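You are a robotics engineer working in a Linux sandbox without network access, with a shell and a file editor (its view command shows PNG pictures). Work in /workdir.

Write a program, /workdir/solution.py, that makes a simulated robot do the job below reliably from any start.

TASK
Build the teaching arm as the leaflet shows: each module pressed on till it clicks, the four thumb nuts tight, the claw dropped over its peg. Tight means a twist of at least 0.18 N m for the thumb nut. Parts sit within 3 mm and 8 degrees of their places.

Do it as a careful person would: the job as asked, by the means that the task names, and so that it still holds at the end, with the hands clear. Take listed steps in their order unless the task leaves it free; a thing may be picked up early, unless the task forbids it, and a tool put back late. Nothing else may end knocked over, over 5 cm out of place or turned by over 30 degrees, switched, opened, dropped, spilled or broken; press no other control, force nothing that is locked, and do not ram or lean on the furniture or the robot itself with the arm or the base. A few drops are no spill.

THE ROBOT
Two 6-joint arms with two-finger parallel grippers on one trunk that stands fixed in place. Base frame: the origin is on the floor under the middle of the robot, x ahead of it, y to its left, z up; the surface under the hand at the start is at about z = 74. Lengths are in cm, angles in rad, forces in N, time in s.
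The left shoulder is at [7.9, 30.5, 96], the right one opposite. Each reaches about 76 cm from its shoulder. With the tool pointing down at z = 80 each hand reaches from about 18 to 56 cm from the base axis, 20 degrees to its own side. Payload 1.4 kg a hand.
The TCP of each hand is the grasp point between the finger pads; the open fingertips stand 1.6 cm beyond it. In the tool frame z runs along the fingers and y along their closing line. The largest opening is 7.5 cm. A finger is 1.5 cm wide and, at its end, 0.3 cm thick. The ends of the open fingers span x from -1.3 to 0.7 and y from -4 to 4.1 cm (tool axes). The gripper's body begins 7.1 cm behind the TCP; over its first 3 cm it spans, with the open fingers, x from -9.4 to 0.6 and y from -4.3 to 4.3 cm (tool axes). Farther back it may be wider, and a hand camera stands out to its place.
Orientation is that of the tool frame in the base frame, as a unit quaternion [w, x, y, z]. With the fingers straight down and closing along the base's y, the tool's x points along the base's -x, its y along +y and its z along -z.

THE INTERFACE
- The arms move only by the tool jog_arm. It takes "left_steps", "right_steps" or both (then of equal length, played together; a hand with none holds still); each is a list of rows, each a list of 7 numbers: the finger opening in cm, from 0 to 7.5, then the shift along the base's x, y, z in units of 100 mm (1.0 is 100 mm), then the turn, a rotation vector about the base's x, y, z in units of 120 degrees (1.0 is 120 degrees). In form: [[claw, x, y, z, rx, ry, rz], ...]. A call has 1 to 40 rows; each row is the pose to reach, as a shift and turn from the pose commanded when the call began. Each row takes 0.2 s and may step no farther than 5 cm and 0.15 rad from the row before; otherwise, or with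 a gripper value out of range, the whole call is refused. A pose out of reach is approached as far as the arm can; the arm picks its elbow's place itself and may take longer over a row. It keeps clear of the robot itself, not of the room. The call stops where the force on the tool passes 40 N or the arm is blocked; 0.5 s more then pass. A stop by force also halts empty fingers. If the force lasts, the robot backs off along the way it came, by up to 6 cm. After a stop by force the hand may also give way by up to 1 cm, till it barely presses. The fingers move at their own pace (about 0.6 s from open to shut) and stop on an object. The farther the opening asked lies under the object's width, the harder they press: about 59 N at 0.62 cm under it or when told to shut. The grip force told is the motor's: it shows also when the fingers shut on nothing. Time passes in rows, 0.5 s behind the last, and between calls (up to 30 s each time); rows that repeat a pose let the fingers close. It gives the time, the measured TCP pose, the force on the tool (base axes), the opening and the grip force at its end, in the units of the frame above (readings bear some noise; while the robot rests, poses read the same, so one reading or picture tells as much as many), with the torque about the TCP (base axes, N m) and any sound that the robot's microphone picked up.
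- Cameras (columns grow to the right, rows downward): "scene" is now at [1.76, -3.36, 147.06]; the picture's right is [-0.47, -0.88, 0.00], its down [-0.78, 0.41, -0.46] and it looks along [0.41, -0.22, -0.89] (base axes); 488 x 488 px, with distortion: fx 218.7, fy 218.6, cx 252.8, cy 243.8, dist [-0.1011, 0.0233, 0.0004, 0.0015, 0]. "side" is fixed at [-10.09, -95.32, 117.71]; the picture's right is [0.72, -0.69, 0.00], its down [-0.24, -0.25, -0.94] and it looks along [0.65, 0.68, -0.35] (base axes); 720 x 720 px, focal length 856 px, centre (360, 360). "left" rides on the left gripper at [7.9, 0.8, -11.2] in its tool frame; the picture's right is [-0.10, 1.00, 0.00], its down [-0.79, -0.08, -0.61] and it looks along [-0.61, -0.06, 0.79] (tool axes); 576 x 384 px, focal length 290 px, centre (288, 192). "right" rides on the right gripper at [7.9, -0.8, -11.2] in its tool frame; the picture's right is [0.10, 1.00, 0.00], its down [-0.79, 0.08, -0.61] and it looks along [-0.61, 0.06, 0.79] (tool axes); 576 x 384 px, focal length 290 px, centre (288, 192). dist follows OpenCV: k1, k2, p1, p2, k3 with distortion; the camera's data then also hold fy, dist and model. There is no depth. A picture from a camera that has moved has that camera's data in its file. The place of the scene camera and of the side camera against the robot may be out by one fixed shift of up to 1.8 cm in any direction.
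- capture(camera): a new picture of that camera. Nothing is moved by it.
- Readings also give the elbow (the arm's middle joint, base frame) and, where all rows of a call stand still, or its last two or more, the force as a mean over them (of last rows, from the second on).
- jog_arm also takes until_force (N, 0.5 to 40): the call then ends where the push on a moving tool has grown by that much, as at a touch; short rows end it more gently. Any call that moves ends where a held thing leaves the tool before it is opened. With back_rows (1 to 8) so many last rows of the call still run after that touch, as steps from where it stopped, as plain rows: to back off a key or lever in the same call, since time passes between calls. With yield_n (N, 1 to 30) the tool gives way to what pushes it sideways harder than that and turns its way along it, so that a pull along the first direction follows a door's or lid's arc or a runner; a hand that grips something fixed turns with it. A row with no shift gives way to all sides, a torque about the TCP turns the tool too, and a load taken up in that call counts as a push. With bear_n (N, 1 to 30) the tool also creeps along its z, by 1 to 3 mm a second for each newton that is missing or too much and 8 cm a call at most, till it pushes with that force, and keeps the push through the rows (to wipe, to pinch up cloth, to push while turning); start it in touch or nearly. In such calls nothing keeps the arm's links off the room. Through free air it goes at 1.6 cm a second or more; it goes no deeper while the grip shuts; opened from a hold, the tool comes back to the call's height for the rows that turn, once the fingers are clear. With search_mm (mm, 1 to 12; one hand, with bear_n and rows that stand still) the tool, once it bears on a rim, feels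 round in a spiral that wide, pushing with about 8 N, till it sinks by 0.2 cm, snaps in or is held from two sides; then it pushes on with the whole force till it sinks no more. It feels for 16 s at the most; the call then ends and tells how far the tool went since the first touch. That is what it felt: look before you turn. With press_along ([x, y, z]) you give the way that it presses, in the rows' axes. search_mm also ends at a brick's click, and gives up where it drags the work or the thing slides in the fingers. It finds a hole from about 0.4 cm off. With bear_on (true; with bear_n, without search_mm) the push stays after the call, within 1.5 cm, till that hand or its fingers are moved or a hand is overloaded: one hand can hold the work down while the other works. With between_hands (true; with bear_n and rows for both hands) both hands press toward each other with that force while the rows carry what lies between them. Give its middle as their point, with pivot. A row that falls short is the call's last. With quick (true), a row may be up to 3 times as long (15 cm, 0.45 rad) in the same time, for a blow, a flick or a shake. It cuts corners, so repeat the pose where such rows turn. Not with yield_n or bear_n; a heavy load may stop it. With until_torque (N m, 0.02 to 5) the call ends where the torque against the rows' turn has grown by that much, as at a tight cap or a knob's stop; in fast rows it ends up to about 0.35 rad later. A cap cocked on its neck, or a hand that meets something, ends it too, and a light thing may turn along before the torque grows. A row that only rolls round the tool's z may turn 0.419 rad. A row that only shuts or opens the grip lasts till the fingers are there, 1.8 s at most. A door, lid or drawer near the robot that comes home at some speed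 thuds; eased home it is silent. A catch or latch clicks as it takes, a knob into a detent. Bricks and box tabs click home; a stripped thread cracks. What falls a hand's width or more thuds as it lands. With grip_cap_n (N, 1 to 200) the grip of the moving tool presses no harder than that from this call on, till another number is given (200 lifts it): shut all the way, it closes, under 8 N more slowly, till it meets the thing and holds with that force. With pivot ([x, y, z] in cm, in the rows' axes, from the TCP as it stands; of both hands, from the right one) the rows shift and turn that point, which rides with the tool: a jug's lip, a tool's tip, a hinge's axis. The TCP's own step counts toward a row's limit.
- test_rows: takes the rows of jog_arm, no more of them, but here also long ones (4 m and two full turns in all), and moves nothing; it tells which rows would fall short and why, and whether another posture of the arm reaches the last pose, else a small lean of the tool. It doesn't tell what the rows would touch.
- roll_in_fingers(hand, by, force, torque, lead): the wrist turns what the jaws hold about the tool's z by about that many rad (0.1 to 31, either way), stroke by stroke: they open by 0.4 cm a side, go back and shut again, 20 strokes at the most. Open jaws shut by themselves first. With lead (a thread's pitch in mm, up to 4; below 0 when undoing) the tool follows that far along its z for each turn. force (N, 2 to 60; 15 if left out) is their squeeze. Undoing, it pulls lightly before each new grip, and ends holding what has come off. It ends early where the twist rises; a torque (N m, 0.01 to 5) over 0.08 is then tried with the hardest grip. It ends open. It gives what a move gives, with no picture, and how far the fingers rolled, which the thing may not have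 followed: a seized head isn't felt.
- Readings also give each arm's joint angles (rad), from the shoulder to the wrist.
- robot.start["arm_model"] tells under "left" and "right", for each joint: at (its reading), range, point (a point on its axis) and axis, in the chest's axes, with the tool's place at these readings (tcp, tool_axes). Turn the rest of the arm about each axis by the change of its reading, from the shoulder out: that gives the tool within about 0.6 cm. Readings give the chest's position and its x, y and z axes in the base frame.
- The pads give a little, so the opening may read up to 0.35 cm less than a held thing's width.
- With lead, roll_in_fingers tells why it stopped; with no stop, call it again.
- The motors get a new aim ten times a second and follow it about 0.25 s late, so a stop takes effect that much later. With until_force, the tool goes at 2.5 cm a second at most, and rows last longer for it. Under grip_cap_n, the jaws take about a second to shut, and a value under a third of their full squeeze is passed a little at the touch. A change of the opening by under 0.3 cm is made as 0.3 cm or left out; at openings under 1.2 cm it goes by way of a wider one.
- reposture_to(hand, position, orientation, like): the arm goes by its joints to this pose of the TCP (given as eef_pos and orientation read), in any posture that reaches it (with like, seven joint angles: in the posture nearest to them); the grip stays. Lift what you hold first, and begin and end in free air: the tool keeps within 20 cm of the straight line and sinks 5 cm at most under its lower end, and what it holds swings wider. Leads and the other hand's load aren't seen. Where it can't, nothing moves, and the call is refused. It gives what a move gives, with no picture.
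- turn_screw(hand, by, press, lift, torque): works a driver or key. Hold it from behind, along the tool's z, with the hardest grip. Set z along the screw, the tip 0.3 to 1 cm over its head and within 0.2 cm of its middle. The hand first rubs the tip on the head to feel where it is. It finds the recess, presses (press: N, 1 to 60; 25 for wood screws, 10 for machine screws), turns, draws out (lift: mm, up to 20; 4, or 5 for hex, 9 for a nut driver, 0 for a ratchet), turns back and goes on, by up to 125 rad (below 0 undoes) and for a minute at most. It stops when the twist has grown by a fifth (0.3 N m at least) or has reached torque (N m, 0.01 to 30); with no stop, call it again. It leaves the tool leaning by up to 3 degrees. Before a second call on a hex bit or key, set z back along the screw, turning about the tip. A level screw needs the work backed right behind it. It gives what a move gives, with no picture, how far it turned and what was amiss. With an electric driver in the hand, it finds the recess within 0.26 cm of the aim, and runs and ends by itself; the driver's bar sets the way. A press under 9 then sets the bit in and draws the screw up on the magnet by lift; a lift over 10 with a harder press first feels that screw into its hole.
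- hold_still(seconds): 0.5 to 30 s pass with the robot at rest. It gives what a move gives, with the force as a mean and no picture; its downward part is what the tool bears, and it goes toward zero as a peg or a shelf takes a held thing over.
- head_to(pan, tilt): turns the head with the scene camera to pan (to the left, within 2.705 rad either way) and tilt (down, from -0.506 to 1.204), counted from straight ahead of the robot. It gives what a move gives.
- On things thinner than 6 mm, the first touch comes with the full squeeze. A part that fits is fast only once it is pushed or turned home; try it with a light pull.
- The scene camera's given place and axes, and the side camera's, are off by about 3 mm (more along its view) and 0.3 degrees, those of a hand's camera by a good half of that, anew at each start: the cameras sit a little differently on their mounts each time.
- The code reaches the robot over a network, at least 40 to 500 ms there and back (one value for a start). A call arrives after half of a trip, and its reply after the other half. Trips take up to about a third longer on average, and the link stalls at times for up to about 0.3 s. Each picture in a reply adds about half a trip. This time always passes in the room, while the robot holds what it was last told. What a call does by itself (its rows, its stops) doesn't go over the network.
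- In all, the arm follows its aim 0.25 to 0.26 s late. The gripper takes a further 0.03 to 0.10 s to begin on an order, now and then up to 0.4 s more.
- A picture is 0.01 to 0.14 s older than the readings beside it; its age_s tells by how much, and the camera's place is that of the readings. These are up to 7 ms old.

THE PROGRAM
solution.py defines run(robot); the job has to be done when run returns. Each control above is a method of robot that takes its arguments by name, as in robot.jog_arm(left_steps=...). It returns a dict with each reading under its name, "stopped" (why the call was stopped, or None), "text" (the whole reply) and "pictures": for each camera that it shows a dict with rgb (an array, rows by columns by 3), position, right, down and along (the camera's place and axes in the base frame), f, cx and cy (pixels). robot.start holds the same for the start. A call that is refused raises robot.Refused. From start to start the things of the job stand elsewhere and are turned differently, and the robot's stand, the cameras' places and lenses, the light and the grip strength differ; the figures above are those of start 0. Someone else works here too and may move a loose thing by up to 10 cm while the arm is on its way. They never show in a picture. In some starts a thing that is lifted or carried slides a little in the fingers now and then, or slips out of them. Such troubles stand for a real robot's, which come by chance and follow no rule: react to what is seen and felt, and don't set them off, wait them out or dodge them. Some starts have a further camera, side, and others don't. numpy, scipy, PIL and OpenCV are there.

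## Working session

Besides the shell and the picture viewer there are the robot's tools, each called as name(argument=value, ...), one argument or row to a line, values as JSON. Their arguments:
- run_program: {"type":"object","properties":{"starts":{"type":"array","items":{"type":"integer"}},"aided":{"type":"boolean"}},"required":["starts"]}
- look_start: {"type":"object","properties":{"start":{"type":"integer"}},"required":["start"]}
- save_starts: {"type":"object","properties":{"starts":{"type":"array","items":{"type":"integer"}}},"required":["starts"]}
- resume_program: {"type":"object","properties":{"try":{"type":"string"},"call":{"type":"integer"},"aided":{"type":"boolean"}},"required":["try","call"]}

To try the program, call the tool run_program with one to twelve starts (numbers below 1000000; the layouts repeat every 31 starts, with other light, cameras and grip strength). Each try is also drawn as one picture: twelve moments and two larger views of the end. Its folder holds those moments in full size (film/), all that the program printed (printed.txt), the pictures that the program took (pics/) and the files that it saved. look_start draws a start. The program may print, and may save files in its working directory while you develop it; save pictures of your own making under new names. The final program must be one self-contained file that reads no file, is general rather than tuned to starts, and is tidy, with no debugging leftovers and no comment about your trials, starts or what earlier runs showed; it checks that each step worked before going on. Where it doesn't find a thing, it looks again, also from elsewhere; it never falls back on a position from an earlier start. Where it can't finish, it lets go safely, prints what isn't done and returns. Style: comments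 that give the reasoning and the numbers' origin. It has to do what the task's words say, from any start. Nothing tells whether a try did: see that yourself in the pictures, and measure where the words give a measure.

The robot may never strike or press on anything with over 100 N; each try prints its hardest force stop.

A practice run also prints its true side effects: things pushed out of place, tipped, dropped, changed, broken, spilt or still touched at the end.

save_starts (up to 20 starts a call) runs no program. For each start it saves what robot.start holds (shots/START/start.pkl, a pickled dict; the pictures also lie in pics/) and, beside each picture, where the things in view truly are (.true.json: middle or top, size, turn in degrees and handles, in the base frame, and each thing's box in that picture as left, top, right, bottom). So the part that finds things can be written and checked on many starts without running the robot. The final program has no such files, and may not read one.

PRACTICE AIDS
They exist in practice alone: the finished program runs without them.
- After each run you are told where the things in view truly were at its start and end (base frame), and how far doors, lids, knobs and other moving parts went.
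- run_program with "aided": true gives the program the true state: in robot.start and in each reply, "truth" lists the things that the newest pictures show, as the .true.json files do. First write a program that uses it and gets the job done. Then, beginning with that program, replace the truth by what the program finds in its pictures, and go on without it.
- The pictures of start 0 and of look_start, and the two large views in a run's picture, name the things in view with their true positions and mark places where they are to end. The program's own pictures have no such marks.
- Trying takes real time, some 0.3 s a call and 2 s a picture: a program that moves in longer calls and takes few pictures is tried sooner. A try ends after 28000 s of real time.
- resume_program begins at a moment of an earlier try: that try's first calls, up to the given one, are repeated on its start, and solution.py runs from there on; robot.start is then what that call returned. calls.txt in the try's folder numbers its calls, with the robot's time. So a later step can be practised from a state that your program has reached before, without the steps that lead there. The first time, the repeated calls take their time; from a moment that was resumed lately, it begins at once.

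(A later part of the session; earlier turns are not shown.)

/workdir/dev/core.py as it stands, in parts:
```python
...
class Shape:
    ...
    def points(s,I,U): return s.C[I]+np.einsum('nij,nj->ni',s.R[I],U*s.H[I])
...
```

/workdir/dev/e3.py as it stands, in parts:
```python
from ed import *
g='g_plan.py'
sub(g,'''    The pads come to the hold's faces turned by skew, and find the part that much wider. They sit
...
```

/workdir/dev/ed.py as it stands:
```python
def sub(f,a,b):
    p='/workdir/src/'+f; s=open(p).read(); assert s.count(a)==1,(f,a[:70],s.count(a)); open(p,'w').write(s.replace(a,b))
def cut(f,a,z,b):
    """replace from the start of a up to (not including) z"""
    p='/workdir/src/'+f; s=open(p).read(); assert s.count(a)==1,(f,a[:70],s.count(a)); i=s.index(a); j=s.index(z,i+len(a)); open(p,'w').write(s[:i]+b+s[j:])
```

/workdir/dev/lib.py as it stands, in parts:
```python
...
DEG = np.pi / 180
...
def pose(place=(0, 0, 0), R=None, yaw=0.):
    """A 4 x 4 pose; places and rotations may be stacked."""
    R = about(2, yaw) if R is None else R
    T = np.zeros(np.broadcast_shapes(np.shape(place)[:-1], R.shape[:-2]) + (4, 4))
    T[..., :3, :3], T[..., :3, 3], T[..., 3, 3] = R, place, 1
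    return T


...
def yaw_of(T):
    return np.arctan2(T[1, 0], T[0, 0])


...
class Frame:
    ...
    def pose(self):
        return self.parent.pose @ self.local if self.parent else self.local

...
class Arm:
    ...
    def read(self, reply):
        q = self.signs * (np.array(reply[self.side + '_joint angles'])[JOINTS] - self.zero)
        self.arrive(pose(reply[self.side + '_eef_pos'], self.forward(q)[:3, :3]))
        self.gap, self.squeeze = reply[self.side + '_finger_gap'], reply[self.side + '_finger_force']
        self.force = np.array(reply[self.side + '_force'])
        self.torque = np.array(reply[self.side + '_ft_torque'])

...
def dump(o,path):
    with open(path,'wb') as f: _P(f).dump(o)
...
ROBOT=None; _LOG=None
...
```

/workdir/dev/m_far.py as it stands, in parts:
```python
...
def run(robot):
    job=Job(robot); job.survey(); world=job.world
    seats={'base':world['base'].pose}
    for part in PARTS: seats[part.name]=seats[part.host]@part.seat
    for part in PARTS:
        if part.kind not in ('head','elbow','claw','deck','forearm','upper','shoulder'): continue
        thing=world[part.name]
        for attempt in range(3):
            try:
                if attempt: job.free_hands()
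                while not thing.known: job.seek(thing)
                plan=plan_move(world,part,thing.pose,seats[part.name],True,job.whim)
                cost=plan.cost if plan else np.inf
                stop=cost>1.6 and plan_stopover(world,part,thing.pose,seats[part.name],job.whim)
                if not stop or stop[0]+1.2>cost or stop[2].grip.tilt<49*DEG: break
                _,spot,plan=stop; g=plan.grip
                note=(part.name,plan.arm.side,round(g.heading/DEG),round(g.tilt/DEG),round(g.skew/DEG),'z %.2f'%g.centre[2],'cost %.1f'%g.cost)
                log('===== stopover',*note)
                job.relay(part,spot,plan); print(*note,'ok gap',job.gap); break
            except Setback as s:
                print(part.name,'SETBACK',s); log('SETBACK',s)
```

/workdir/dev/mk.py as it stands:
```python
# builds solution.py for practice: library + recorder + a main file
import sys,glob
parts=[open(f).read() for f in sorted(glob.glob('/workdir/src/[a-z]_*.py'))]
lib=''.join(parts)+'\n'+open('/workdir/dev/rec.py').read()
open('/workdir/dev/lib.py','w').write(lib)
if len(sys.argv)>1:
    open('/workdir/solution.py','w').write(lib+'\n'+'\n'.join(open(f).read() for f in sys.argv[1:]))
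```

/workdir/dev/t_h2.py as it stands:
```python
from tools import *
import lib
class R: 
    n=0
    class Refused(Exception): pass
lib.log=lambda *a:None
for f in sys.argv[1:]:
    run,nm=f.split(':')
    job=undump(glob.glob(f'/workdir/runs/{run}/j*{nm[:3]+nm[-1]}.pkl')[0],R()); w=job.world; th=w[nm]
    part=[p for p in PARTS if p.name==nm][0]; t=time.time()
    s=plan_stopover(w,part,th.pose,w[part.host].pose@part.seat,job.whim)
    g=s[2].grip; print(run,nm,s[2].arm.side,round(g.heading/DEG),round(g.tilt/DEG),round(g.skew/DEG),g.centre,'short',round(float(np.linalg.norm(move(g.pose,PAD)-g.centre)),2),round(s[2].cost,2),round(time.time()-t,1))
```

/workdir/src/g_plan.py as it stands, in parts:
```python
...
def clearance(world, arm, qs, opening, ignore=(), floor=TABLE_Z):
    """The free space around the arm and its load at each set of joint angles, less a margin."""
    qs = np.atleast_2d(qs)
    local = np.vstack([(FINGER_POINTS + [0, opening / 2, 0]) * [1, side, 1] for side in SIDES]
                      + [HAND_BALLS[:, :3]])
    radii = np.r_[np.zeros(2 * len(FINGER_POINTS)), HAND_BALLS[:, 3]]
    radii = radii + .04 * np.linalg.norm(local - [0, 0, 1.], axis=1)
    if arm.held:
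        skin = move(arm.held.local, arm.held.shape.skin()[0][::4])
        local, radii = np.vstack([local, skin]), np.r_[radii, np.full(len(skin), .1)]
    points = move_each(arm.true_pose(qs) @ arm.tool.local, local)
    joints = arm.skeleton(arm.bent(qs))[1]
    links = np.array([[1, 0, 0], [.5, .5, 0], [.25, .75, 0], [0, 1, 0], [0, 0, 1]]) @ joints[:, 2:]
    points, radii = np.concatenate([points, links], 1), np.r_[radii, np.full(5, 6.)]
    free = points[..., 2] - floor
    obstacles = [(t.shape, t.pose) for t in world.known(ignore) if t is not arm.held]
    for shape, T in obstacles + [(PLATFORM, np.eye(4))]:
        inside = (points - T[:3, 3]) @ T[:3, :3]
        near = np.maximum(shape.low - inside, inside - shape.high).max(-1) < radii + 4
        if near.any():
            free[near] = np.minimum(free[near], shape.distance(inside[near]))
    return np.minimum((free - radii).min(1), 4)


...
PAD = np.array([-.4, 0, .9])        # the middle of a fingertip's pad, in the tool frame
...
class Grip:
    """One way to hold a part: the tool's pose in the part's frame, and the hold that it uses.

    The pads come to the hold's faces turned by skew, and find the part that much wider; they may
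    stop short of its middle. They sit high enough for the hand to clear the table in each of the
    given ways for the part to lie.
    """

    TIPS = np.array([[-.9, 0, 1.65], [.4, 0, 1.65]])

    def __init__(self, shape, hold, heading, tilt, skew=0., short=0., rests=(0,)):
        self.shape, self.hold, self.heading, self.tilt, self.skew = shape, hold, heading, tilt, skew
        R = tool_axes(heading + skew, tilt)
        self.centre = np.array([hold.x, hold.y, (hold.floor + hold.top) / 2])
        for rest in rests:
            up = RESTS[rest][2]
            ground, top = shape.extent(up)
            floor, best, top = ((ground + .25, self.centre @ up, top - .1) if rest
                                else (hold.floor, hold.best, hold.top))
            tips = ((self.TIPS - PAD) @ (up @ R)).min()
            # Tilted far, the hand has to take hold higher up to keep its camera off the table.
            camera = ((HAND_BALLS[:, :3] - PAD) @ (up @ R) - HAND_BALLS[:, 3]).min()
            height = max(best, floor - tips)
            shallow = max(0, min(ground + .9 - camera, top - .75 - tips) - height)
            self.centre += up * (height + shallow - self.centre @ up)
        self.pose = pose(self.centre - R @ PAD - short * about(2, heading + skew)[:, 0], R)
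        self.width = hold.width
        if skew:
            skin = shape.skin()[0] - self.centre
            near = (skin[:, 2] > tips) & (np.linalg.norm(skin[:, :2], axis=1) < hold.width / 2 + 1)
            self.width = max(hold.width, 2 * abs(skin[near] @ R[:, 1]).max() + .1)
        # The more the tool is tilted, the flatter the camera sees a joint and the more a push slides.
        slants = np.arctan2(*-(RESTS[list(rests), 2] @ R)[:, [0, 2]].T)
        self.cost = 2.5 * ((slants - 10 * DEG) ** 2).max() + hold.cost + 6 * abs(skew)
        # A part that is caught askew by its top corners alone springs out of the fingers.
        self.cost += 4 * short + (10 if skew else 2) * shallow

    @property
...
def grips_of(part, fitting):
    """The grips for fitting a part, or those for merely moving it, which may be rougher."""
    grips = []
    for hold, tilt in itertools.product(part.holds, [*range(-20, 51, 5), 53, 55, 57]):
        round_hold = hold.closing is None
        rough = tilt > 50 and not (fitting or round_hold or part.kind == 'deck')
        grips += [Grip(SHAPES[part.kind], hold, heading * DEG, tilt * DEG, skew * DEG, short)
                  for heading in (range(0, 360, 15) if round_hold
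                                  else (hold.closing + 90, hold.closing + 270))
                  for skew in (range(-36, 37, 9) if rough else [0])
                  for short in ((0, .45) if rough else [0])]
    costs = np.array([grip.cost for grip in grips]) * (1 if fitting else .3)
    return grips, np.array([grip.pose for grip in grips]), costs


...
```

View /workdir/v/a.png

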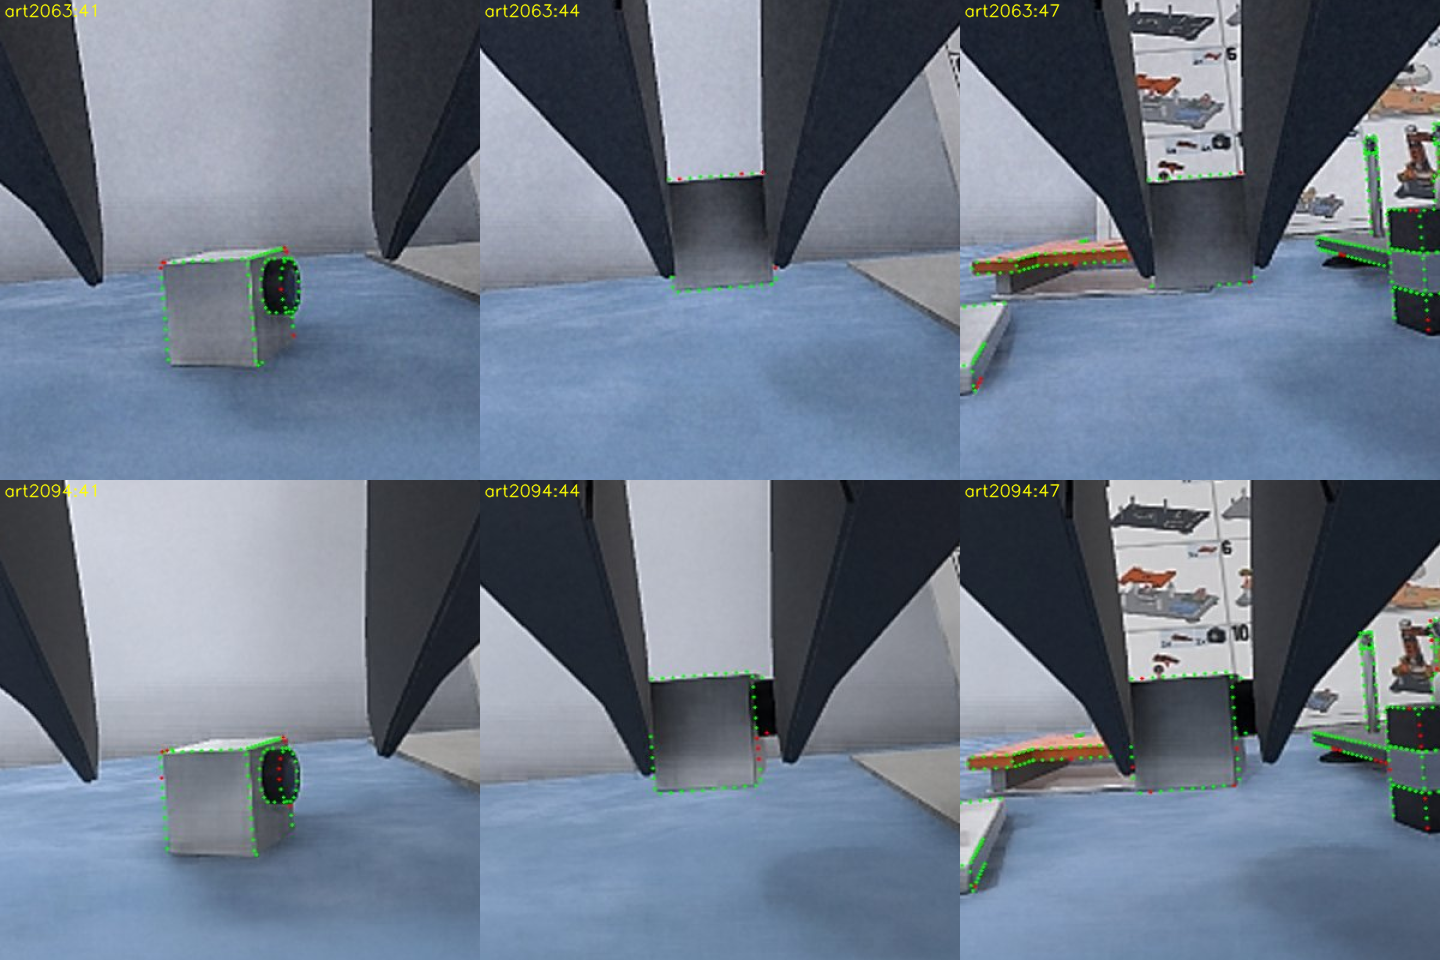

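```bash
cd /workdir/dev; cat > e4.py <<'E'
from ed import *
g='g_plan.py'
sub(g,'''    The pads come to the hold's faces turned by skew, and find the part that much wider; they may
    stop short of its middle. They sit high enough for the hand to clear the table in each of the
    given ways for the part to lie.
''','''    The pads come to the hold's faces turned by skew, and find the part that much wider; they go so
    far beyond its middle. They sit high enough for the hand to clear the table in each of the
    given ways for the part to lie.
''')
sub(g,'''skew=0., short=0., rests=(0,)):''','''skew=0., beyond=0., rests=(0,)):''')
sub(g,'''min(ground + .9 - camera''','''min(ground + .45 - camera''')
sub(g,'''R @ PAD - short * about''','''R @ PAD + beyond * about''')
sub(g,'''        # A part that is caught askew by its top corners alone springs out of the fingers.
        self.cost += 4 * short + (10 if skew else 2) * shallow
''','''        # Met askew, a part swings away about its near corner. It springs out of the fingers if
        # that leaves them only its top edge or the rim of a boss.
        short = abs(hold.width / 2 * abs(np.sin(skew)) - beyond)
        self.cost += (20 if hold.boss else 3) * short + (8 if skew else 2) * shallow
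''')
sub(g,'''skew * DEG, short)''','''skew * DEG, beyond)''')
sub(g,'''for short in ((0, .45) if rough else [0])]''','''for beyond in ((0, .2, .4) if skew else [0])]''')
sub(g,'''53, 55, 57]''','''53, 55, 56, 57]''')
sub(g,'''    radii = radii + .04 * np.linalg.norm(local - [0, 0, 1.], axis=1)
''','''    # The margin allows for the tool being turned by 2 degrees; its lean is known three times better.
    margins = .04 * np.linalg.norm(local - [0, 0, 1.], axis=1)
    radii = radii + margins
''')
sub(g,'''    free = points[..., 2] - floor
''','''    free = points[..., 2] - floor
    free[:, :len(margins)] += .67 * margins
''')
E
python e4.py; python mk.py m_far.py;  python t_h2.py 030_start172:head 028_start141:head 030_start156:head 030_start162:claw 030_start164:elbow 030_start164:head 030_start171:elbow 030_start181:claw; grep -h "stopover\|=====" ../runs/030_start171/log.txt | tail -12 | cut -c1-100
```

```text
030_start172 head left 90 56 18 [0.24 0.   1.92] short 0.4 3.3 0.3
028_start141 head left 90 56 18 [0.24 0.   1.92] short 0.4 3.39 0.2
030_start156 head left 360 53 9 [0.   0.   1.39] short 0.2 1.04 0.3
030_start162 claw right 90 55 0 [0.   0.   2.34] short 0.0 0.6 0.2
030_start164 elbow left 90 53 -18 [0.  0.  1.5] short 0.0 1.77 0.8
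030_start164 head left 90 55 -18 [0.24 0.   1.64] short 0.4 1.8 0.3
030_start171 elbow left 90 53 27 [0.  0.  1.5] short 0.0 2.51 0.3
030_start181 claw right 90 53 27 [0.   0.   2.34] short 0.4 1.72 0.9
[492 1010s] ===== strokes nut 3 left tilt 25 sweep 100 secs 136
[611 1253s] ===== nut 4 left 120 35 cost 0.6 4.9 3.9
[628 1284s] ===== strokes nut 4 right tilt 30 sweep 90 secs 150
[726 1508s] ===== disc right 105 40 cost 0.9 7.5 6.6
[742 1537s] ===== shoulder right 90 45 cost 1.1 6.6 5.6
[766 1581s] ===== upper right 90 45 cost 1.2 5.4 4.4
[796 1637s] ===== stopover elbow left 90 57 27 cost inf -> 1.3 [ 45.   -21.39]
[813 1679s] ===== elbow left 90 45 cost 1.0 5.6 4.6
[829 1710s] ===== forearm right 90 57 cost 2.3 2.46 2.46
[840 1743s] ===== forearm right 90 57 cost 2.6 2.46 2.46
[860 1783s] ===== head left 90 50 cost 1.7 5.1 4.1
[889 1839s] ===== claw right 90 45 cost 1.5 5.4 4.4
```

```bash
cd /workdir/dev; python - <<'E'
s=open('m_far.py').read()
s=s.replace("                if not stop or stop[0]","                if not stop and not plan: print(part.name,'NO PLAN',thing.pose[:3,3],yaw_of(thing.pose)/DEG); dump(job,f'j{ROBOT.n}_{part.name[:3]+part.name[-1]}.pkl')\n                if not stop or stop[0]")
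open('m_far.py','w').write(s)
E
python mk.py m_far.py; grep -h survey ../runs/031_start2000/log.txt | cut -c1-700
```

```text
[21 30s] survey {'base': (0, 0.85), 'leaflet': (1.0, 0.0), 'tray': (0.61, 0.88), 'deck': (0.88, 0.81), 'board': (0.35, 0.82), 'battery': (0.94, 0.85), 'radio': (0.45, 0.83), 'disc': (0.71, 0.87), 'forearm': (0.52, 0.81), 'upper': (0.35, 0.78), 'claw': (0.59, 0.82), 'shoulder': (0.45, 0.83), 'servo': (0.51, 0.83), 'elbow': (0.57, 0.86), 'head': (0.57, 0.86)}
```

run_program(
  starts=[2001,2032,2063,2125,2156,2187,2000,2031],
)

```text
start 2001: the program ran to its end; ended at 109 s after 51 calls; force stops 0; side effects: none; picture: runs/032_start2001/film.png
truly, at the start (base frame, cm): arm base middle [55.6, -2.7, 77.2], turned -87.0 degrees; battery pack middle [41.6, -12.6, 74.9], turned -53.0 degrees; spacer middle [49.2, 40.5, 76.7], turned -85.0 degrees; spacer middle [49.6, 35.5, 76.7], turned -85.0 degrees; spacer middle [50.0, 30.5, 76.7], turned -85.0 degrees; spacer middle [50.4, 25.5, 76.7], turned -85.0 degrees; deck plate middle [60.5, 18.9, 75.7], turned -107.0 degrees; claw middle [67.5, -33.3, 75.1], turned -86.0 degrees; control board middle [47.0, -21.0, 75.2], turned -69.0 degrees; radio module middle [44.1, -27.2, 75.0], turned -116.0 degrees; base servo middle [45.1, 8.4, 76.6], turned -83.0 degrees; thumb nut middle [43.6, 40.0, 75.4], turned -85.0 degrees; thumb nut middle [44.0, 35.1, 75.4], turned -85.0 degrees; thumb nut middle [44.4, 30.1, 75.4], turned -85.0 degrees; thumb nut middle [44.8, 25.1, 75.4], turned -85.0 degrees; turret disc middle [57.3, -19.6, 75.1], turned -98.0 degrees
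truly, at the end (base frame, cm): arm base middle [55.6, -2.7, 77.2], turned -87.0 degrees; battery pack middle [41.6, -12.6, 74.9], turned -53.0 degrees; spacer middle [49.2, 40.5, 76.7], turned -85.0 degrees; spacer middle [49.6, 35.5, 76.7], turned -85.0 degrees; spacer middle [50.0, 30.5, 76.7], turned -85.0 degrees; spacer middle [50.4, 25.5, 76.7], turned -85.0 degrees; deck plate middle [60.5, 18.9, 75.7], turned -107.0 degrees; claw middle [67.5, -33.3, 75.1], turned -86.0 degrees; control board middle [47.0, -21.0, 75.2], turned -69.0 degrees; radio module middle [44.1, -27.2, 75.0], turned -116.0 degrees; base servo middle [45.1, 8.4, 76.6], turned -83.0 degrees; thumb nut middle [43.6, 40.0, 75.4], turned -85.0 degrees; thumb nut middle [44.0, 35.1, 75.4], turned -85.0 degrees; thumb nut middle [44.4, 30.1, 75.4], turned -85.0 degrees; thumb nut middle [44.8, 25.1, 75.4], turned -85.0 degrees; turret disc middle [57.3, -19.6, 75.1], turned -98.0 degrees
elbow left 90 53 9 z 1.50 cost 2.5 ok gap 3.14
head left 90 56 18 z 1.92 cost 6.8 ok gap 2.6

start 2032: the program ran to its end; ended at 81 s after 39 calls; force stops 0; side effects: none; picture: runs/032_start2032/film.png
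truly, at the start (base frame, cm): arm base middle [55.6, -2.7, 77.2], turned -87.0 degrees; battery pack middle [41.6, -12.6, 74.9], turned -53.0 degrees; spacer middle [49.2, 40.5, 76.7], turned -85.0 degrees; spacer middle [49.6, 35.5, 76.7], turned -85.0 degrees; spacer middle [50.0, 30.5, 76.7], turned -85.0 degrees; spacer middle [50.4, 25.5, 76.7], turned -85.0 degrees; deck plate middle [60.5, 18.9, 75.7], turned -107.0 degrees; claw middle [67.5, -33.3, 75.1], turned -86.0 degrees; control board middle [47.0, -21.0, 75.2], turned -69.0 degrees; radio module middle [44.1, -27.2, 75.0], turned -116.0 degrees; base servo middle [45.1, 8.4, 76.6], turned -83.0 degrees; thumb nut middle [43.6, 40.0, 75.4], turned -85.0 degrees; thumb nut middle [44.0, 35.1, 75.4], turned -85.0 degrees; thumb nut middle [44.4, 30.1, 75.4], turned -85.0 degrees; thumb nut middle [44.8, 25.1, 75.4], turned -85.0 degrees; turret disc middle [57.3, -19.6, 75.1], turned -98.0 degrees
truly, at the end (base frame, cm): arm base middle [55.6, -2.7, 77.2], turned -87.0 degrees; battery pack middle [41.6, -12.6, 74.9], turned -53.0 degrees; spacer middle [49.2, 40.5, 76.7], turned -85.0 degrees; spacer middle [49.6, 35.5, 76.7], turned -85.0 degrees; spacer middle [50.0, 30.5, 76.7], turned -85.0 degrees; spacer middle [50.4, 25.5, 76.7], turned -85.0 degrees; deck plate middle [60.5, 19.0, 75.7], turned -107.0 degrees; claw middle [67.5, -33.3, 75.1], turned -86.0 degrees; control board middle [47.0, -21.0, 75.2], turned -69.0 degrees; radio module middle [44.1, -27.2, 75.0], turned -116.0 degrees; base servo middle [45.1, 8.4, 76.6], turned -83.0 degrees; thumb nut middle [43.6, 40.0, 75.4], turned -85.0 degrees; thumb nut middle [44.0, 35.1, 75.4], turned -85.0 degrees; thumb nut middle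 [44.4, 30.1, 75.4], turned -85.0 degrees; thumb nut middle [44.8, 25.1, 75.4], turned -85.0 degrees; turret disc middle [57.3, -19.6, 75.1], turned -98.0 degrees
head SETBACK stopped in row 40 (left hand): the held thing left the tool; the commanded pose is now the measured one

start 2063: the program ran to its end; ended at 75 s after 38 calls; force stops 0; side effects: none; picture: runs/032_start2063/film.png
truly, at the start (base frame, cm): arm base middle [55.6, -2.7, 77.2], turned -87.0 degrees; battery pack middle [41.6, -12.6, 74.9], turned -53.0 degrees; spacer middle [49.2, 40.5, 76.7], turned -85.0 degrees; spacer middle [49.6, 35.5, 76.7], turned -85.0 degrees; spacer middle [50.0, 30.5, 76.7], turned -85.0 degrees; spacer middle [50.4, 25.5, 76.7], turned -85.0 degrees; deck plate middle [60.5, 18.9, 75.7], turned -107.0 degrees; claw middle [67.5, -33.3, 75.1], turned -86.0 degrees; control board middle [47.0, -21.0, 75.2], turned -69.0 degrees; radio module middle [44.1, -27.2, 75.0], turned -116.0 degrees; base servo middle [45.1, 8.4, 76.6], turned -83.0 degrees; thumb nut middle [43.6, 40.0, 75.4], turned -85.0 degrees; thumb nut middle [44.0, 35.1, 75.4], turned -85.0 degrees; thumb nut middle [44.4, 30.1, 75.4], turned -85.0 degrees; thumb nut middle [44.8, 25.1, 75.4], turned -85.0 degrees; turret disc middle [57.3, -19.6, 75.1], turned -98.0 degrees
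truly, at the end (base frame, cm): arm base middle [55.6, -2.7, 77.2], turned -87.0 degrees; battery pack middle [41.6, -12.6, 74.9], turned -53.0 degrees; spacer middle [49.2, 40.5, 76.7], turned -85.0 degrees; spacer middle [49.6, 35.5, 76.7], turned -85.0 degrees; spacer middle [50.0, 30.5, 76.7], turned -85.0 degrees; spacer middle [50.4, 25.5, 76.7], turned -85.0 degrees; deck plate middle [60.5, 18.9, 75.7], turned -107.0 degrees; claw middle [67.5, -33.3, 75.1], turned -86.0 degrees; control board middle [47.0, -21.0, 75.2], turned -69.0 degrees; radio module middle [44.1, -27.2, 75.0], turned -116.0 degrees; base servo middle [45.1, 8.4, 76.6], turned -83.0 degrees; thumb nut middle [43.6, 40.0, 75.4], turned -85.0 degrees; thumb nut middle [44.0, 35.1, 75.4], turned -85.0 degrees; thumb nut middle [44.4, 30.1, 75.4], turned -85.0 degrees; thumb nut middle [44.8, 25.1, 75.4], turned -85.0 degrees; turret disc middle [57.3, -19.6, 75.1], turned -98.0 degrees
head left 90 56 18 z 1.92 cost 6.8 ok gap 2.62

start 2125: the program ran to its end; ended at 109 s after 55 calls; force stops 0; side effects: none; picture: runs/032_start2125/film.png
truly, at the start (base frame, cm): arm base middle [55.6, -2.7, 77.2], turned -87.0 degrees; battery pack middle [41.6, -12.6, 74.9], turned -53.0 degrees; spacer middle [49.2, 40.5, 76.7], turned -85.0 degrees; spacer middle [49.6, 35.5, 76.7], turned -85.0 degrees; spacer middle [50.0, 30.5, 76.7], turned -85.0 degrees; spacer middle [50.4, 25.5, 76.7], turned -85.0 degrees; deck plate middle [60.5, 18.9, 75.7], turned -107.0 degrees; claw middle [67.5, -33.3, 75.1], turned -86.0 degrees; control board middle [47.0, -21.0, 75.2], turned -69.0 degrees; radio module middle [44.1, -27.2, 75.0], turned -116.0 degrees; base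 servo middle [45.1, 8.4, 76.6], turned -83.0 degrees; thumb nut middle [43.6, 40.0, 75.4], turned -85.0 degrees; thumb nut middle [44.0, 35.1, 75.4], turned -85.0 degrees; thumb nut middle [44.4, 30.1, 75.4], turned -85.0 degrees; thumb nut middle [44.8, 25.1, 75.4], turned -85.0 degrees; turret disc middle [57.3, -19.6, 75.1], turned -98.0 degrees
truly, at the end (base frame, cm): arm base middle [55.6, -2.7, 77.2], turned -87.0 degrees; battery pack middle [41.6, -12.6, 74.9], turned -53.0 degrees; spacer middle [49.2, 40.5, 76.7], turned -85.0 degrees; spacer middle [49.6, 35.5, 76.7], turned -85.0 degrees; spacer middle [50.0, 30.5, 76.7], turned -85.0 degrees; spacer middle [50.4, 25.5, 76.7], turned -85.0 degrees; deck plate middle [60.5, 18.9, 75.7], turned -107.0 degrees; claw middle [67.5, -33.3, 75.1], turned -86.0 degrees; control board middle [47.0, -21.0, 75.2], turned -69.0 degrees; radio module middle [44.1, -27.2, 75.0], turned -116.0 degrees; base servo middle [45.1, 8.4, 76.6], turned -83.0 degrees; thumb nut middle [43.6, 40.0, 75.4], turned -85.0 degrees; thumb nut middle [44.0, 35.1, 75.4], turned -85.0 degrees; thumb nut middle [44.4, 30.1, 75.4], turned -85.0 degrees; thumb nut middle [44.8, 25.1, 75.4], turned -85.0 degrees; turret disc middle [57.3, -19.6, 75.1], turned -98.0 degrees
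elbow left 90 53 9 z 1.50 cost 2.5 ok gap 3.19
head left 90 55 18 z 1.64 cost 4.5 ok gap 2.99

start 2156: the program ran to its end; ended at 99 s after 53 calls; force stops 0; side effects: none; picture: runs/032_start2156/film.png
truly, at the start (base frame, cm): arm base middle [55.6, -2.7, 77.2], turned -87.0 degrees; battery pack middle [41.6, -12.6, 74.9], turned -53.0 degrees; spacer middle [49.2, 40.5, 76.7], turned -85.0 degrees; spacer middle [49.6, 35.5, 76.7], turned -85.0 degrees; spacer middle [50.0, 30.5, 76.7], turned -85.0 degrees; spacer middle [50.4, 25.5, 76.7], turned -85.0 degrees; deck plate middle [60.5, 18.9, 75.7], turned -107.0 degrees; claw middle [67.5, -33.3, 75.1], turned -86.0 degrees; control board middle [47.0, -21.0, 75.2], turned -69.0 degrees; radio module middle [44.1, -27.2, 75.0], turned -116.0 degrees; base servo middle [45.1, 8.4, 76.6], turned -83.0 degrees; thumb nut middle [43.6, 40.0, 75.4], turned -85.0 degrees; thumb nut middle [44.0, 35.1, 75.4], turned -85.0 degrees; thumb nut middle [44.4, 30.1, 75.4], turned -85.0 degrees; thumb nut middle [44.8, 25.1, 75.4], turned -85.0 degrees; turret disc middle [57.3, -19.6, 75.1], turned -98.0 degrees
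truly, at the end (base frame, cm): arm base middle [55.6, -2.7, 77.2], turned -87.0 degrees; battery pack middle [41.6, -12.6, 74.9], turned -53.0 degrees; spacer middle [49.2, 40.5, 76.7], turned -85.0 degrees; spacer middle [49.6, 35.5, 76.7], turned -85.0 degrees; spacer middle [50.0, 30.5, 76.7], turned -85.0 degrees; spacer middle [50.4, 25.5, 76.7], turned -85.0 degrees; deck plate middle [60.5, 18.9, 75.7], turned -107.0 degrees; claw middle [67.5, -33.3, 75.1], turned -86.0 degrees; control board middle [47.0, -21.0, 75.2], turned -69.0 degrees; radio module middle [44.1, -27.2, 75.0], turned -116.0 degrees; base servo middle [45.1, 8.4, 76.6], turned -83.0 degrees; thumb nut middle [43.6, 40.0, 75.4], turned -85.0 degrees; thumb nut middle [44.0, 35.1, 75.4], turned -85.0 degrees; thumb nut middle [44.4, 30.1, 75.4], turned -85.0 degrees; thumb nut middle [44.8, 25.1, 75.4], turned -85.0 degrees; turret disc middle [57.3, -19.6, 75.1], turned -98.0 degrees
elbow left 90 53 9 z 1.50 cost 2.5 ok gap 3.19
head left 90 55 18 z 1.64 cost 4.5 ok gap 2.07

start 2187: the program ran to its end; ended at 65 s after 37 calls; force stops 0; side effects: none; picture: runs/032_start2187/film.png
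truly, at the start (base frame, cm): arm base middle [55.6, -2.7, 77.2], turned -87.0 degrees; battery pack middle [41.6, -12.6, 74.9], turned -53.0 degrees; spacer middle [49.1, 40.5, 76.7], turned -85.0 degrees; spacer middle [49.5, 35.5, 76.7], turned -85.0 degrees; spacer middle [49.9, 30.5, 76.7], turned -85.0 degrees; spacer middle [50.3, 25.6, 76.7], turned -85.0 degrees; deck plate middle [60.5, 19.0, 75.7], turned -107.0 degrees; claw middle [67.5, -33.3, 75.1], turned -86.0 degrees; control board middle [47.0, -21.0, 75.2], turned -69.0 degrees; radio module middle [44.1, -27.2, 75.0], turned -116.0 degrees; base servo middle [45.1, 8.4, 76.6], turned -83.0 degrees; thumb nut middle [43.6, 40.1, 75.4], turned -85.0 degrees; thumb nut middle [44.0, 35.1, 75.4], turned -85.0 degrees; thumb nut middle [44.4, 30.1, 75.4], turned -85.0 degrees; thumb nut middle [44.8, 25.1, 75.4], turned -85.0 degrees; turret disc middle [57.3, -19.6, 75.1], turned -98.0 degrees
truly, at the end (base frame, cm): arm base middle [55.6, -2.7, 77.2], turned -87.0 degrees; battery pack middle [41.6, -12.6, 74.9], turned -53.0 degrees; spacer middle [49.1, 40.5, 76.7], turned -85.0 degrees; spacer middle [49.5, 35.5, 76.7], turned -85.0 degrees; spacer middle [49.9, 30.5, 76.7], turned -85.0 degrees; spacer middle [50.3, 25.6, 76.7], turned -85.0 degrees; deck plate middle [60.5, 19.0, 75.7], turned -107.0 degrees; claw middle [67.5, -33.3, 75.1], turned -86.0 degrees; control board middle [47.0, -21.0, 75.2], turned -69.0 degrees; radio module middle [44.1, -27.2, 75.0], turned -116.0 degrees; base servo middle [45.1, 8.4, 76.6], turned -83.0 degrees; thumb nut middle [43.6, 40.1, 75.4], turned -85.0 degrees; thumb nut middle [44.0, 35.1, 75.4], turned -85.0 degrees; thumb nut middle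 [44.4, 30.1, 75.4], turned -85.0 degrees; thumb nut middle [44.8, 25.1, 75.4], turned -85.0 degrees; turret disc middle [57.3, -19.6, 75.1], turned -98.0 degrees
head left 90 55 18 z 1.64 cost 4.5 ok gap 2.6

start 2000: the program ran to its end; ended at 72 s after 37 calls; force stops 0; side effects: none; picture: runs/032_start2000/film.png
truly, at the start (base frame, cm): arm base middle [58.8, -0.5, 77.2], turned -90.0 degrees; battery pack middle [44.0, -9.1, 74.9], turned -94.0 degrees; spacer middle [53.9, 36.6, 76.7], turned -113.0 degrees; spacer middle [52.0, 32.0, 76.7], turned -113.0 degrees; spacer middle [50.0, 27.4, 76.7], turned -113.0 degrees; spacer middle [48.1, 22.8, 76.7], turned -113.0 degrees; deck plate middle [64.0, 22.2, 75.7], turned -87.0 degrees; claw middle [68.1, -32.1, 75.1], turned -105.0 degrees; control board middle [37.6, -22.0, 75.2], turned -135.0 degrees; radio module middle [52.7, -40.8, 75.0], turned -65.0 degrees; base servo middle [41.3, 13.9, 76.6], turned -82.0 degrees; thumb nut middle [48.8, 38.8, 75.4], turned -113.0 degrees; thumb nut middle [46.8, 34.2, 75.4], turned -113.0 degrees; thumb nut middle [44.9, 29.6, 75.4], turned -113.0 degrees; thumb nut middle [42.9, 25.0, 75.4], turned -113.0 degrees; turret disc middle [54.7, -18.9, 75.1], turned -70.0 degrees
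truly, at the end (base frame, cm): arm base middle [58.8, -0.5, 77.2], turned -90.0 degrees; battery pack middle [44.0, -9.1, 74.9], turned -94.0 degrees; spacer middle [53.9, 36.6, 76.7], turned -113.0 degrees; spacer middle [52.0, 32.0, 76.7], turned -113.0 degrees; spacer middle [50.0, 27.4, 76.7], turned -113.0 degrees; spacer middle [48.1, 22.8, 76.7], turned -113.0 degrees; deck plate middle [64.0, 22.2, 75.7], turned -87.0 degrees; claw middle [68.1, -32.1, 75.1], turned -105.0 degrees; control board middle [37.6, -22.0, 75.2], turned -135.0 degrees; radio module middle [52.7, -40.8, 75.0], turned -65.0 degrees; base servo middle [41.3, 13.9, 76.6], turned -82.0 degrees; thumb nut middle [48.8, 38.8, 75.4], turned -113.0 degrees; thumb nut middle [46.8, 34.2, 75.4], turned -113.0 degrees; thumb nut middle [44.9, 29.6, 75.4], turned -113.0 degrees; thumb nut middle [42.9, 25.0, 75.4], turned -113.0 degrees; turret disc middle [54.7, -18.9, 75.1], turned -70.0 degrees
elbow left 90 53 36 z 1.50 cost 6.8 ok gap 3.66

start 2031: the program ran to its end; ended at 61 s after 36 calls; force stops 0; side effects: none; picture: runs/032_start2031/film.png
truly, at the start (base frame, cm): arm base middle [58.8, -0.5, 77.2], turned -90.0 degrees; battery pack middle [44.0, -9.1, 74.9], turned -94.0 degrees; spacer middle [53.9, 36.6, 76.7], turned -113.0 degrees; spacer middle [52.0, 32.0, 76.7], turned -113.0 degrees; spacer middle [50.0, 27.4, 76.7], turned -113.0 degrees; spacer middle [48.1, 22.8, 76.7], turned -113.0 degrees; deck plate middle [64.0, 22.2, 75.7], turned -87.0 degrees; claw middle [68.1, -32.1, 75.1], turned -105.0 degrees; control board middle [37.6, -22.0, 75.2], turned -135.0 degrees; radio module middle [52.7, -40.8, 75.0], turned -65.0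 degrees; base servo middle [41.3, 13.9, 76.6], turned -82.0 degrees; thumb nut middle [48.8, 38.8, 75.4], turned -113.0 degrees; thumb nut middle [46.8, 34.2, 75.4], turned -113.0 degrees; thumb nut middle [44.9, 29.6, 75.4], turned -113.0 degrees; thumb nut middle [42.9, 25.0, 75.4], turned -113.0 degrees; turret disc middle [54.7, -18.9, 75.1], turned -70.0 degrees
truly, at the end (base frame, cm): arm base middle [58.8, -0.5, 77.2], turned -90.0 degrees; battery pack middle [44.0, -9.1, 74.9], turned -94.0 degrees; spacer middle [53.9, 36.6, 76.7], turned -113.0 degrees; spacer middle [51.9, 32.0, 76.7], turned -113.0 degrees; spacer middle [50.0, 27.4, 76.7], turned -113.0 degrees; spacer middle [48.1, 22.8, 76.7], turned -113.0 degrees; deck plate middle [64.0, 22.2, 75.7], turned -87.0 degrees; claw middle [68.1, -32.1, 75.1], turned -105.0 degrees; control board middle [37.6, -22.0, 75.2], turned -135.0 degrees; radio module middle [52.7, -40.8, 75.0], turned -65.0 degrees; base servo middle [41.3, 13.9, 76.6], turned -82.0 degrees; thumb nut middle [48.8, 38.8, 75.4], turned -113.0 degrees; thumb nut middle [46.8, 34.2, 75.4], turned -113.0 degrees; thumb nut middle [44.9, 29.6, 75.4], turned -113.0 degrees; thumb nut middle [42.9, 25.0, 75.4], turned -113.0 degrees; turret disc middle [54.7, -18.9, 75.1], turned -70.0 degrees
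elbow left 90 53 36 z 1.50 cost 6.8 ok gap 3.66
```

```bash
cd /workdir; grep -v "look" runs/032_start2032/log.txt | tail -14 | cut -c1-170; echo; grep -B14 -A12 "SETBACK" runs/030_start164/log.txt | grep -v look | cut -c1-150; echo;  grep -B4 -A8 "SETBACK" runs/030_start171/log.txt | cut -c1-170
```

```text
[24 44s]   approach (4.27 -1.10 -3.01|-0.2 -0.6 -3.2) moved (0.02 -0.05 -0.00|-0.0 -0.0 -2.3)
[26 46s]   approach (1.72 -0.50 -1.33|0.0 0.2 -1.2) moved (0.02 -0.06 -0.00|0.0 -0.0 -3.0)
[27 52s]   gripped 2.96 54.1 [5.  0.5 3.3] (-0.45 0.14 -0.42|-0.2 1.3 0.6)
[29 53s]   lifted (-0.30 -0.02 0.43|-3.3 0.4 -2.2) 0.73 2.96
[30 63s]    HEARD None stopped in row 40 (left hand): the held thing left the tool; the commanded pose is now the measured one
[30 63s] SETBACK stopped in row 40 (left hand): the held thing left the tool; the commanded pose is now the measured one
[31 64s] SEEK head [54.05 15.93 74.03]
[33 68s]    guess head 0.23 [57.58 17.23 74.03] 0 -109
[33 68s]    find head [(0, 21.4), (1, 18.5), (2, 20.1), (3, 17.9), (3, 15.1), (5, 15.1)]
[33 68s]    guess head 0.64 [58.8  10.46 74.03] 0 43
[39 80s]    find head [(0, 50.3), (1, 52.2), (2, 50.4), (3, 47.3), (4, 29.9), (5, 32.9)]
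[39 80s]    guess head 0.76 [59.59 11.32 75.31] 1 -49
[39 80s]    examined head [59.58 11.32 75.33] 90.4
[39 80s] real 120 cpu 16

[250 375s]   push 10 [-0.6 -1.6 15.2] 0 (-0.10 0.12 0.16|-0.2 -0.1 0.2)
[251 375s]   see push T (-0.05 -0.04 0.43|0.5 -0.5 0.1) F [-0.6 -1.6 15.2] aim [-0.05 -0.04] ray [ 0.28  0.83 -0.48]
[253 381s]   push 10 [ 0.2 -0.9 19. ] 0 (-0.07 0.06 0.22|-0.4 -0.3 0.1)
[254 381s]   see push T (-0.05 0.00 0.43|0.9 -0.4 0.0) F [ 0.2 -0.9 19. ] aim [0. 0.] ray [ 0.28  0.83 -0.47]
[256 387s]   push 10 [-5.   2.5 17.9] 0 (0.02 0.07 0.24|-0.0 0.1 0.0)
[257 387s]   see push T (-0.05 0.03 0.37|0.5 -0.1 -0.2) F [-5.   2.5 17.9] aim [0. 0.] ray [ 0.28  0.83 -0.48]
[259 393s]   push 10 [-0.2 -1.5 19.1] 0 (0.02 0.03 0.29|-0.2 -0.5 -0.0)
[260 393s]   see push T (-0.05 0.08 0.40|0.9 -0.2 -0.1) F [-0.2 -1.5 19.1] aim [0. 0.] ray [ 0.28  0.83 -0.48]
[263 400s]   released (-0.03 0.02 0.23|-2.3 -0.1 -0.1) 0.77 clicks 0
[263 400s] SETBACK deck it does not go home | fit:2484 set_on:2460 run:2022 push:1988
[263 400s] ===== deck left 90 20 cost 0.7 4.6 3.6
[265 402s]   approach (0.84 -0.63 -4.53|0.0 1.3 -0.4) moved (0.00 0.00 -0.02|0.0 0.2 -0.1)
[267 403s]   approach (0.62 -0.20 -2.00|-0.1 -0.2 -0.1) moved (0.01 0.03 -0.02|0.1 0.3 -0.1)
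[268 406s]   gripped 2.14 54.3 [-5.5  3.6  1.1] (-0.05 0.02 0.13|0.1 -0.2 0.5)
[269 407s]   push 10 [ 2.2 -1.2 14.1] 0 (-0.06 0.11 -0.15|0.2 0.2 -0.4)
[270 407s]   see push T (-0.00 0.03 0.09|2.1 -0.2 -0.5) F [ 2.2 -1.2 14.1] aim [0. 0.] ray [ 0.29  0.83 -0.47]
[272 410s]   released (-0.01 -0.00 0.00|-0.0 -0.1 -0.5) 0.75 clicks 0
[272 410s] ===== nut 1 right 135 35 cost 0.6 4.9 3.9

[832 1722s] look base:0.45 deck:0.59 board:0.73 battery:0.79 radio:0.72 disc:0.70 forearm:0.13 upper:0.72 claw:0.84 shoulder:0.74 servo:0.72 elbow:0.56
[832 1722s] look base:0.45 deck:0.59 board:0.74 battery:0.78 radio:0.72 disc:0.70 forearm:0.17 upper:0.73 claw:0.85 shoulder:0.74 servo:0.73 elbow:0.58
[832 1722s]    guess forearm 0.17 [ 66.3  -15.    74.01] 0 -59
[832 1722s]    find forearm []
[832 1722s] SETBACK forearm the forearm is not where it was | fit:2484 set_on:2455 pick:2308 confirm:1176
[832 1722s] SEEK forearm [ 66.3  -18.16  74.01]
[834 1728s] look base:0.71 deck:0.71 board:0.69 battery:0.79 radio:0.75 disc:0.71 upper:0.71 claw:0.76 shoulder:0.81 elbow:0.67 nut 2:0.67 nut 3:0.78 nut 4:0.75
[834 1728s] look base:0.71 deck:0.72 board:0.68 battery:0.78 radio:0.75 disc:0.71 forearm:0.05 upper:0.72 claw:0.76 shoulder:0.81 elbow:0.67 nut 2:0.67 nut 3:0.78 nut 4:0
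[834 1728s]    guess forearm 0.05 [ 67.22 -21.7   74.01] 0 -38
[834 1728s]    find forearm [(0, 43.7), (1, 24.0), (2, 28.1), (5, 29.5)]
[834 1728s] look base:0.71 deck:0.72 board:0.68 battery:0.79 radio:0.75 disc:0.71 forearm:0.65 upper:0.72 claw:0.76 shoulder:0.81 elbow:0.67 nut 2:0.67 nut 3:0.78 nut 4:0
[834 1728s]    guess forearm 0.65 [ 68.91 -12.1   74.03] 0 -48
[836 1733s] look base:0.74 deck:0.74 board:0.61 battery:0.80 radio:0.51 disc:0.83 upper:0.72 claw:0.73 shoulder:0.77 servo:0.52 elbow:0.80 nut 1:0.75 nut 3:0.78 nut 4:0.8
```

```bash
cd /workdir; for f in runs/030*/log.txt; do echo -n "${f:9:8} "; awk '/===== strokes/{printf " | "} /prove/{s=$0; sub(/.*prove/,"",s); n=split(s,a,/[][]/); m=split(a[2],b," "); mx=0; for(i=1;i<=m;i++) if(b[i]>mx) mx=b[i]; printf "%s ", (mx>.33?"T":mx>.17?"m":".")}' $f; echo -n "  enter:"; awk '/=====/{if(n>3) printf " %s(%d)",nm,n; n=0; nm=$4 $5} /see enter T/{n++}' $f; echo; done
```

```text
start156  | T T  | T T T  | T T  | . T T   enter: boardright(5)
start159  | T T  | . . . . T T  | m T  | . T T   enter: servoleft(9) headleft(5)
start162  | T T  | . . . . . . . T T  | . . . . T T  | T T   enter: discright(4) upperright(5) forearmright(4)
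start164  | . . T T  | T T T  | T T  | T T   enter: radioright(18) spacer3(5) spacer4(5)
start169  | T T  | . T T  | T T  | T T   enter: radioright(5) spacer1(5) spacer2(5)
start171  | T T m T T  | T T  | . T T T T  | T T   enter: shoulderright(4) upperright(6) headleft(5)
start172  | T T  | . T T  | T T  | T T   enter: servoright(5) radioright(5)
start175  | T T  | T T  | T T  | . T T T   enter: boardright(4) radioright(12)
start178  | T . T T  | . . T T  | . . T T  | T T   enter: headleft(4)
start181  | T T  | T T  | T T  | . T T   enter: servoleft(4) elbowleft(6) forearmright(4) headleft(10)
start182  | T T  | . T T  | T T  | T T   enter: boardright(5) elbowleft(4)
start185  | . . . . . . T T  | . T T  | . T T  | . . . . . . T T   enter: radioright(8) shoulderright(4) upperright(5) headleft(6)
```

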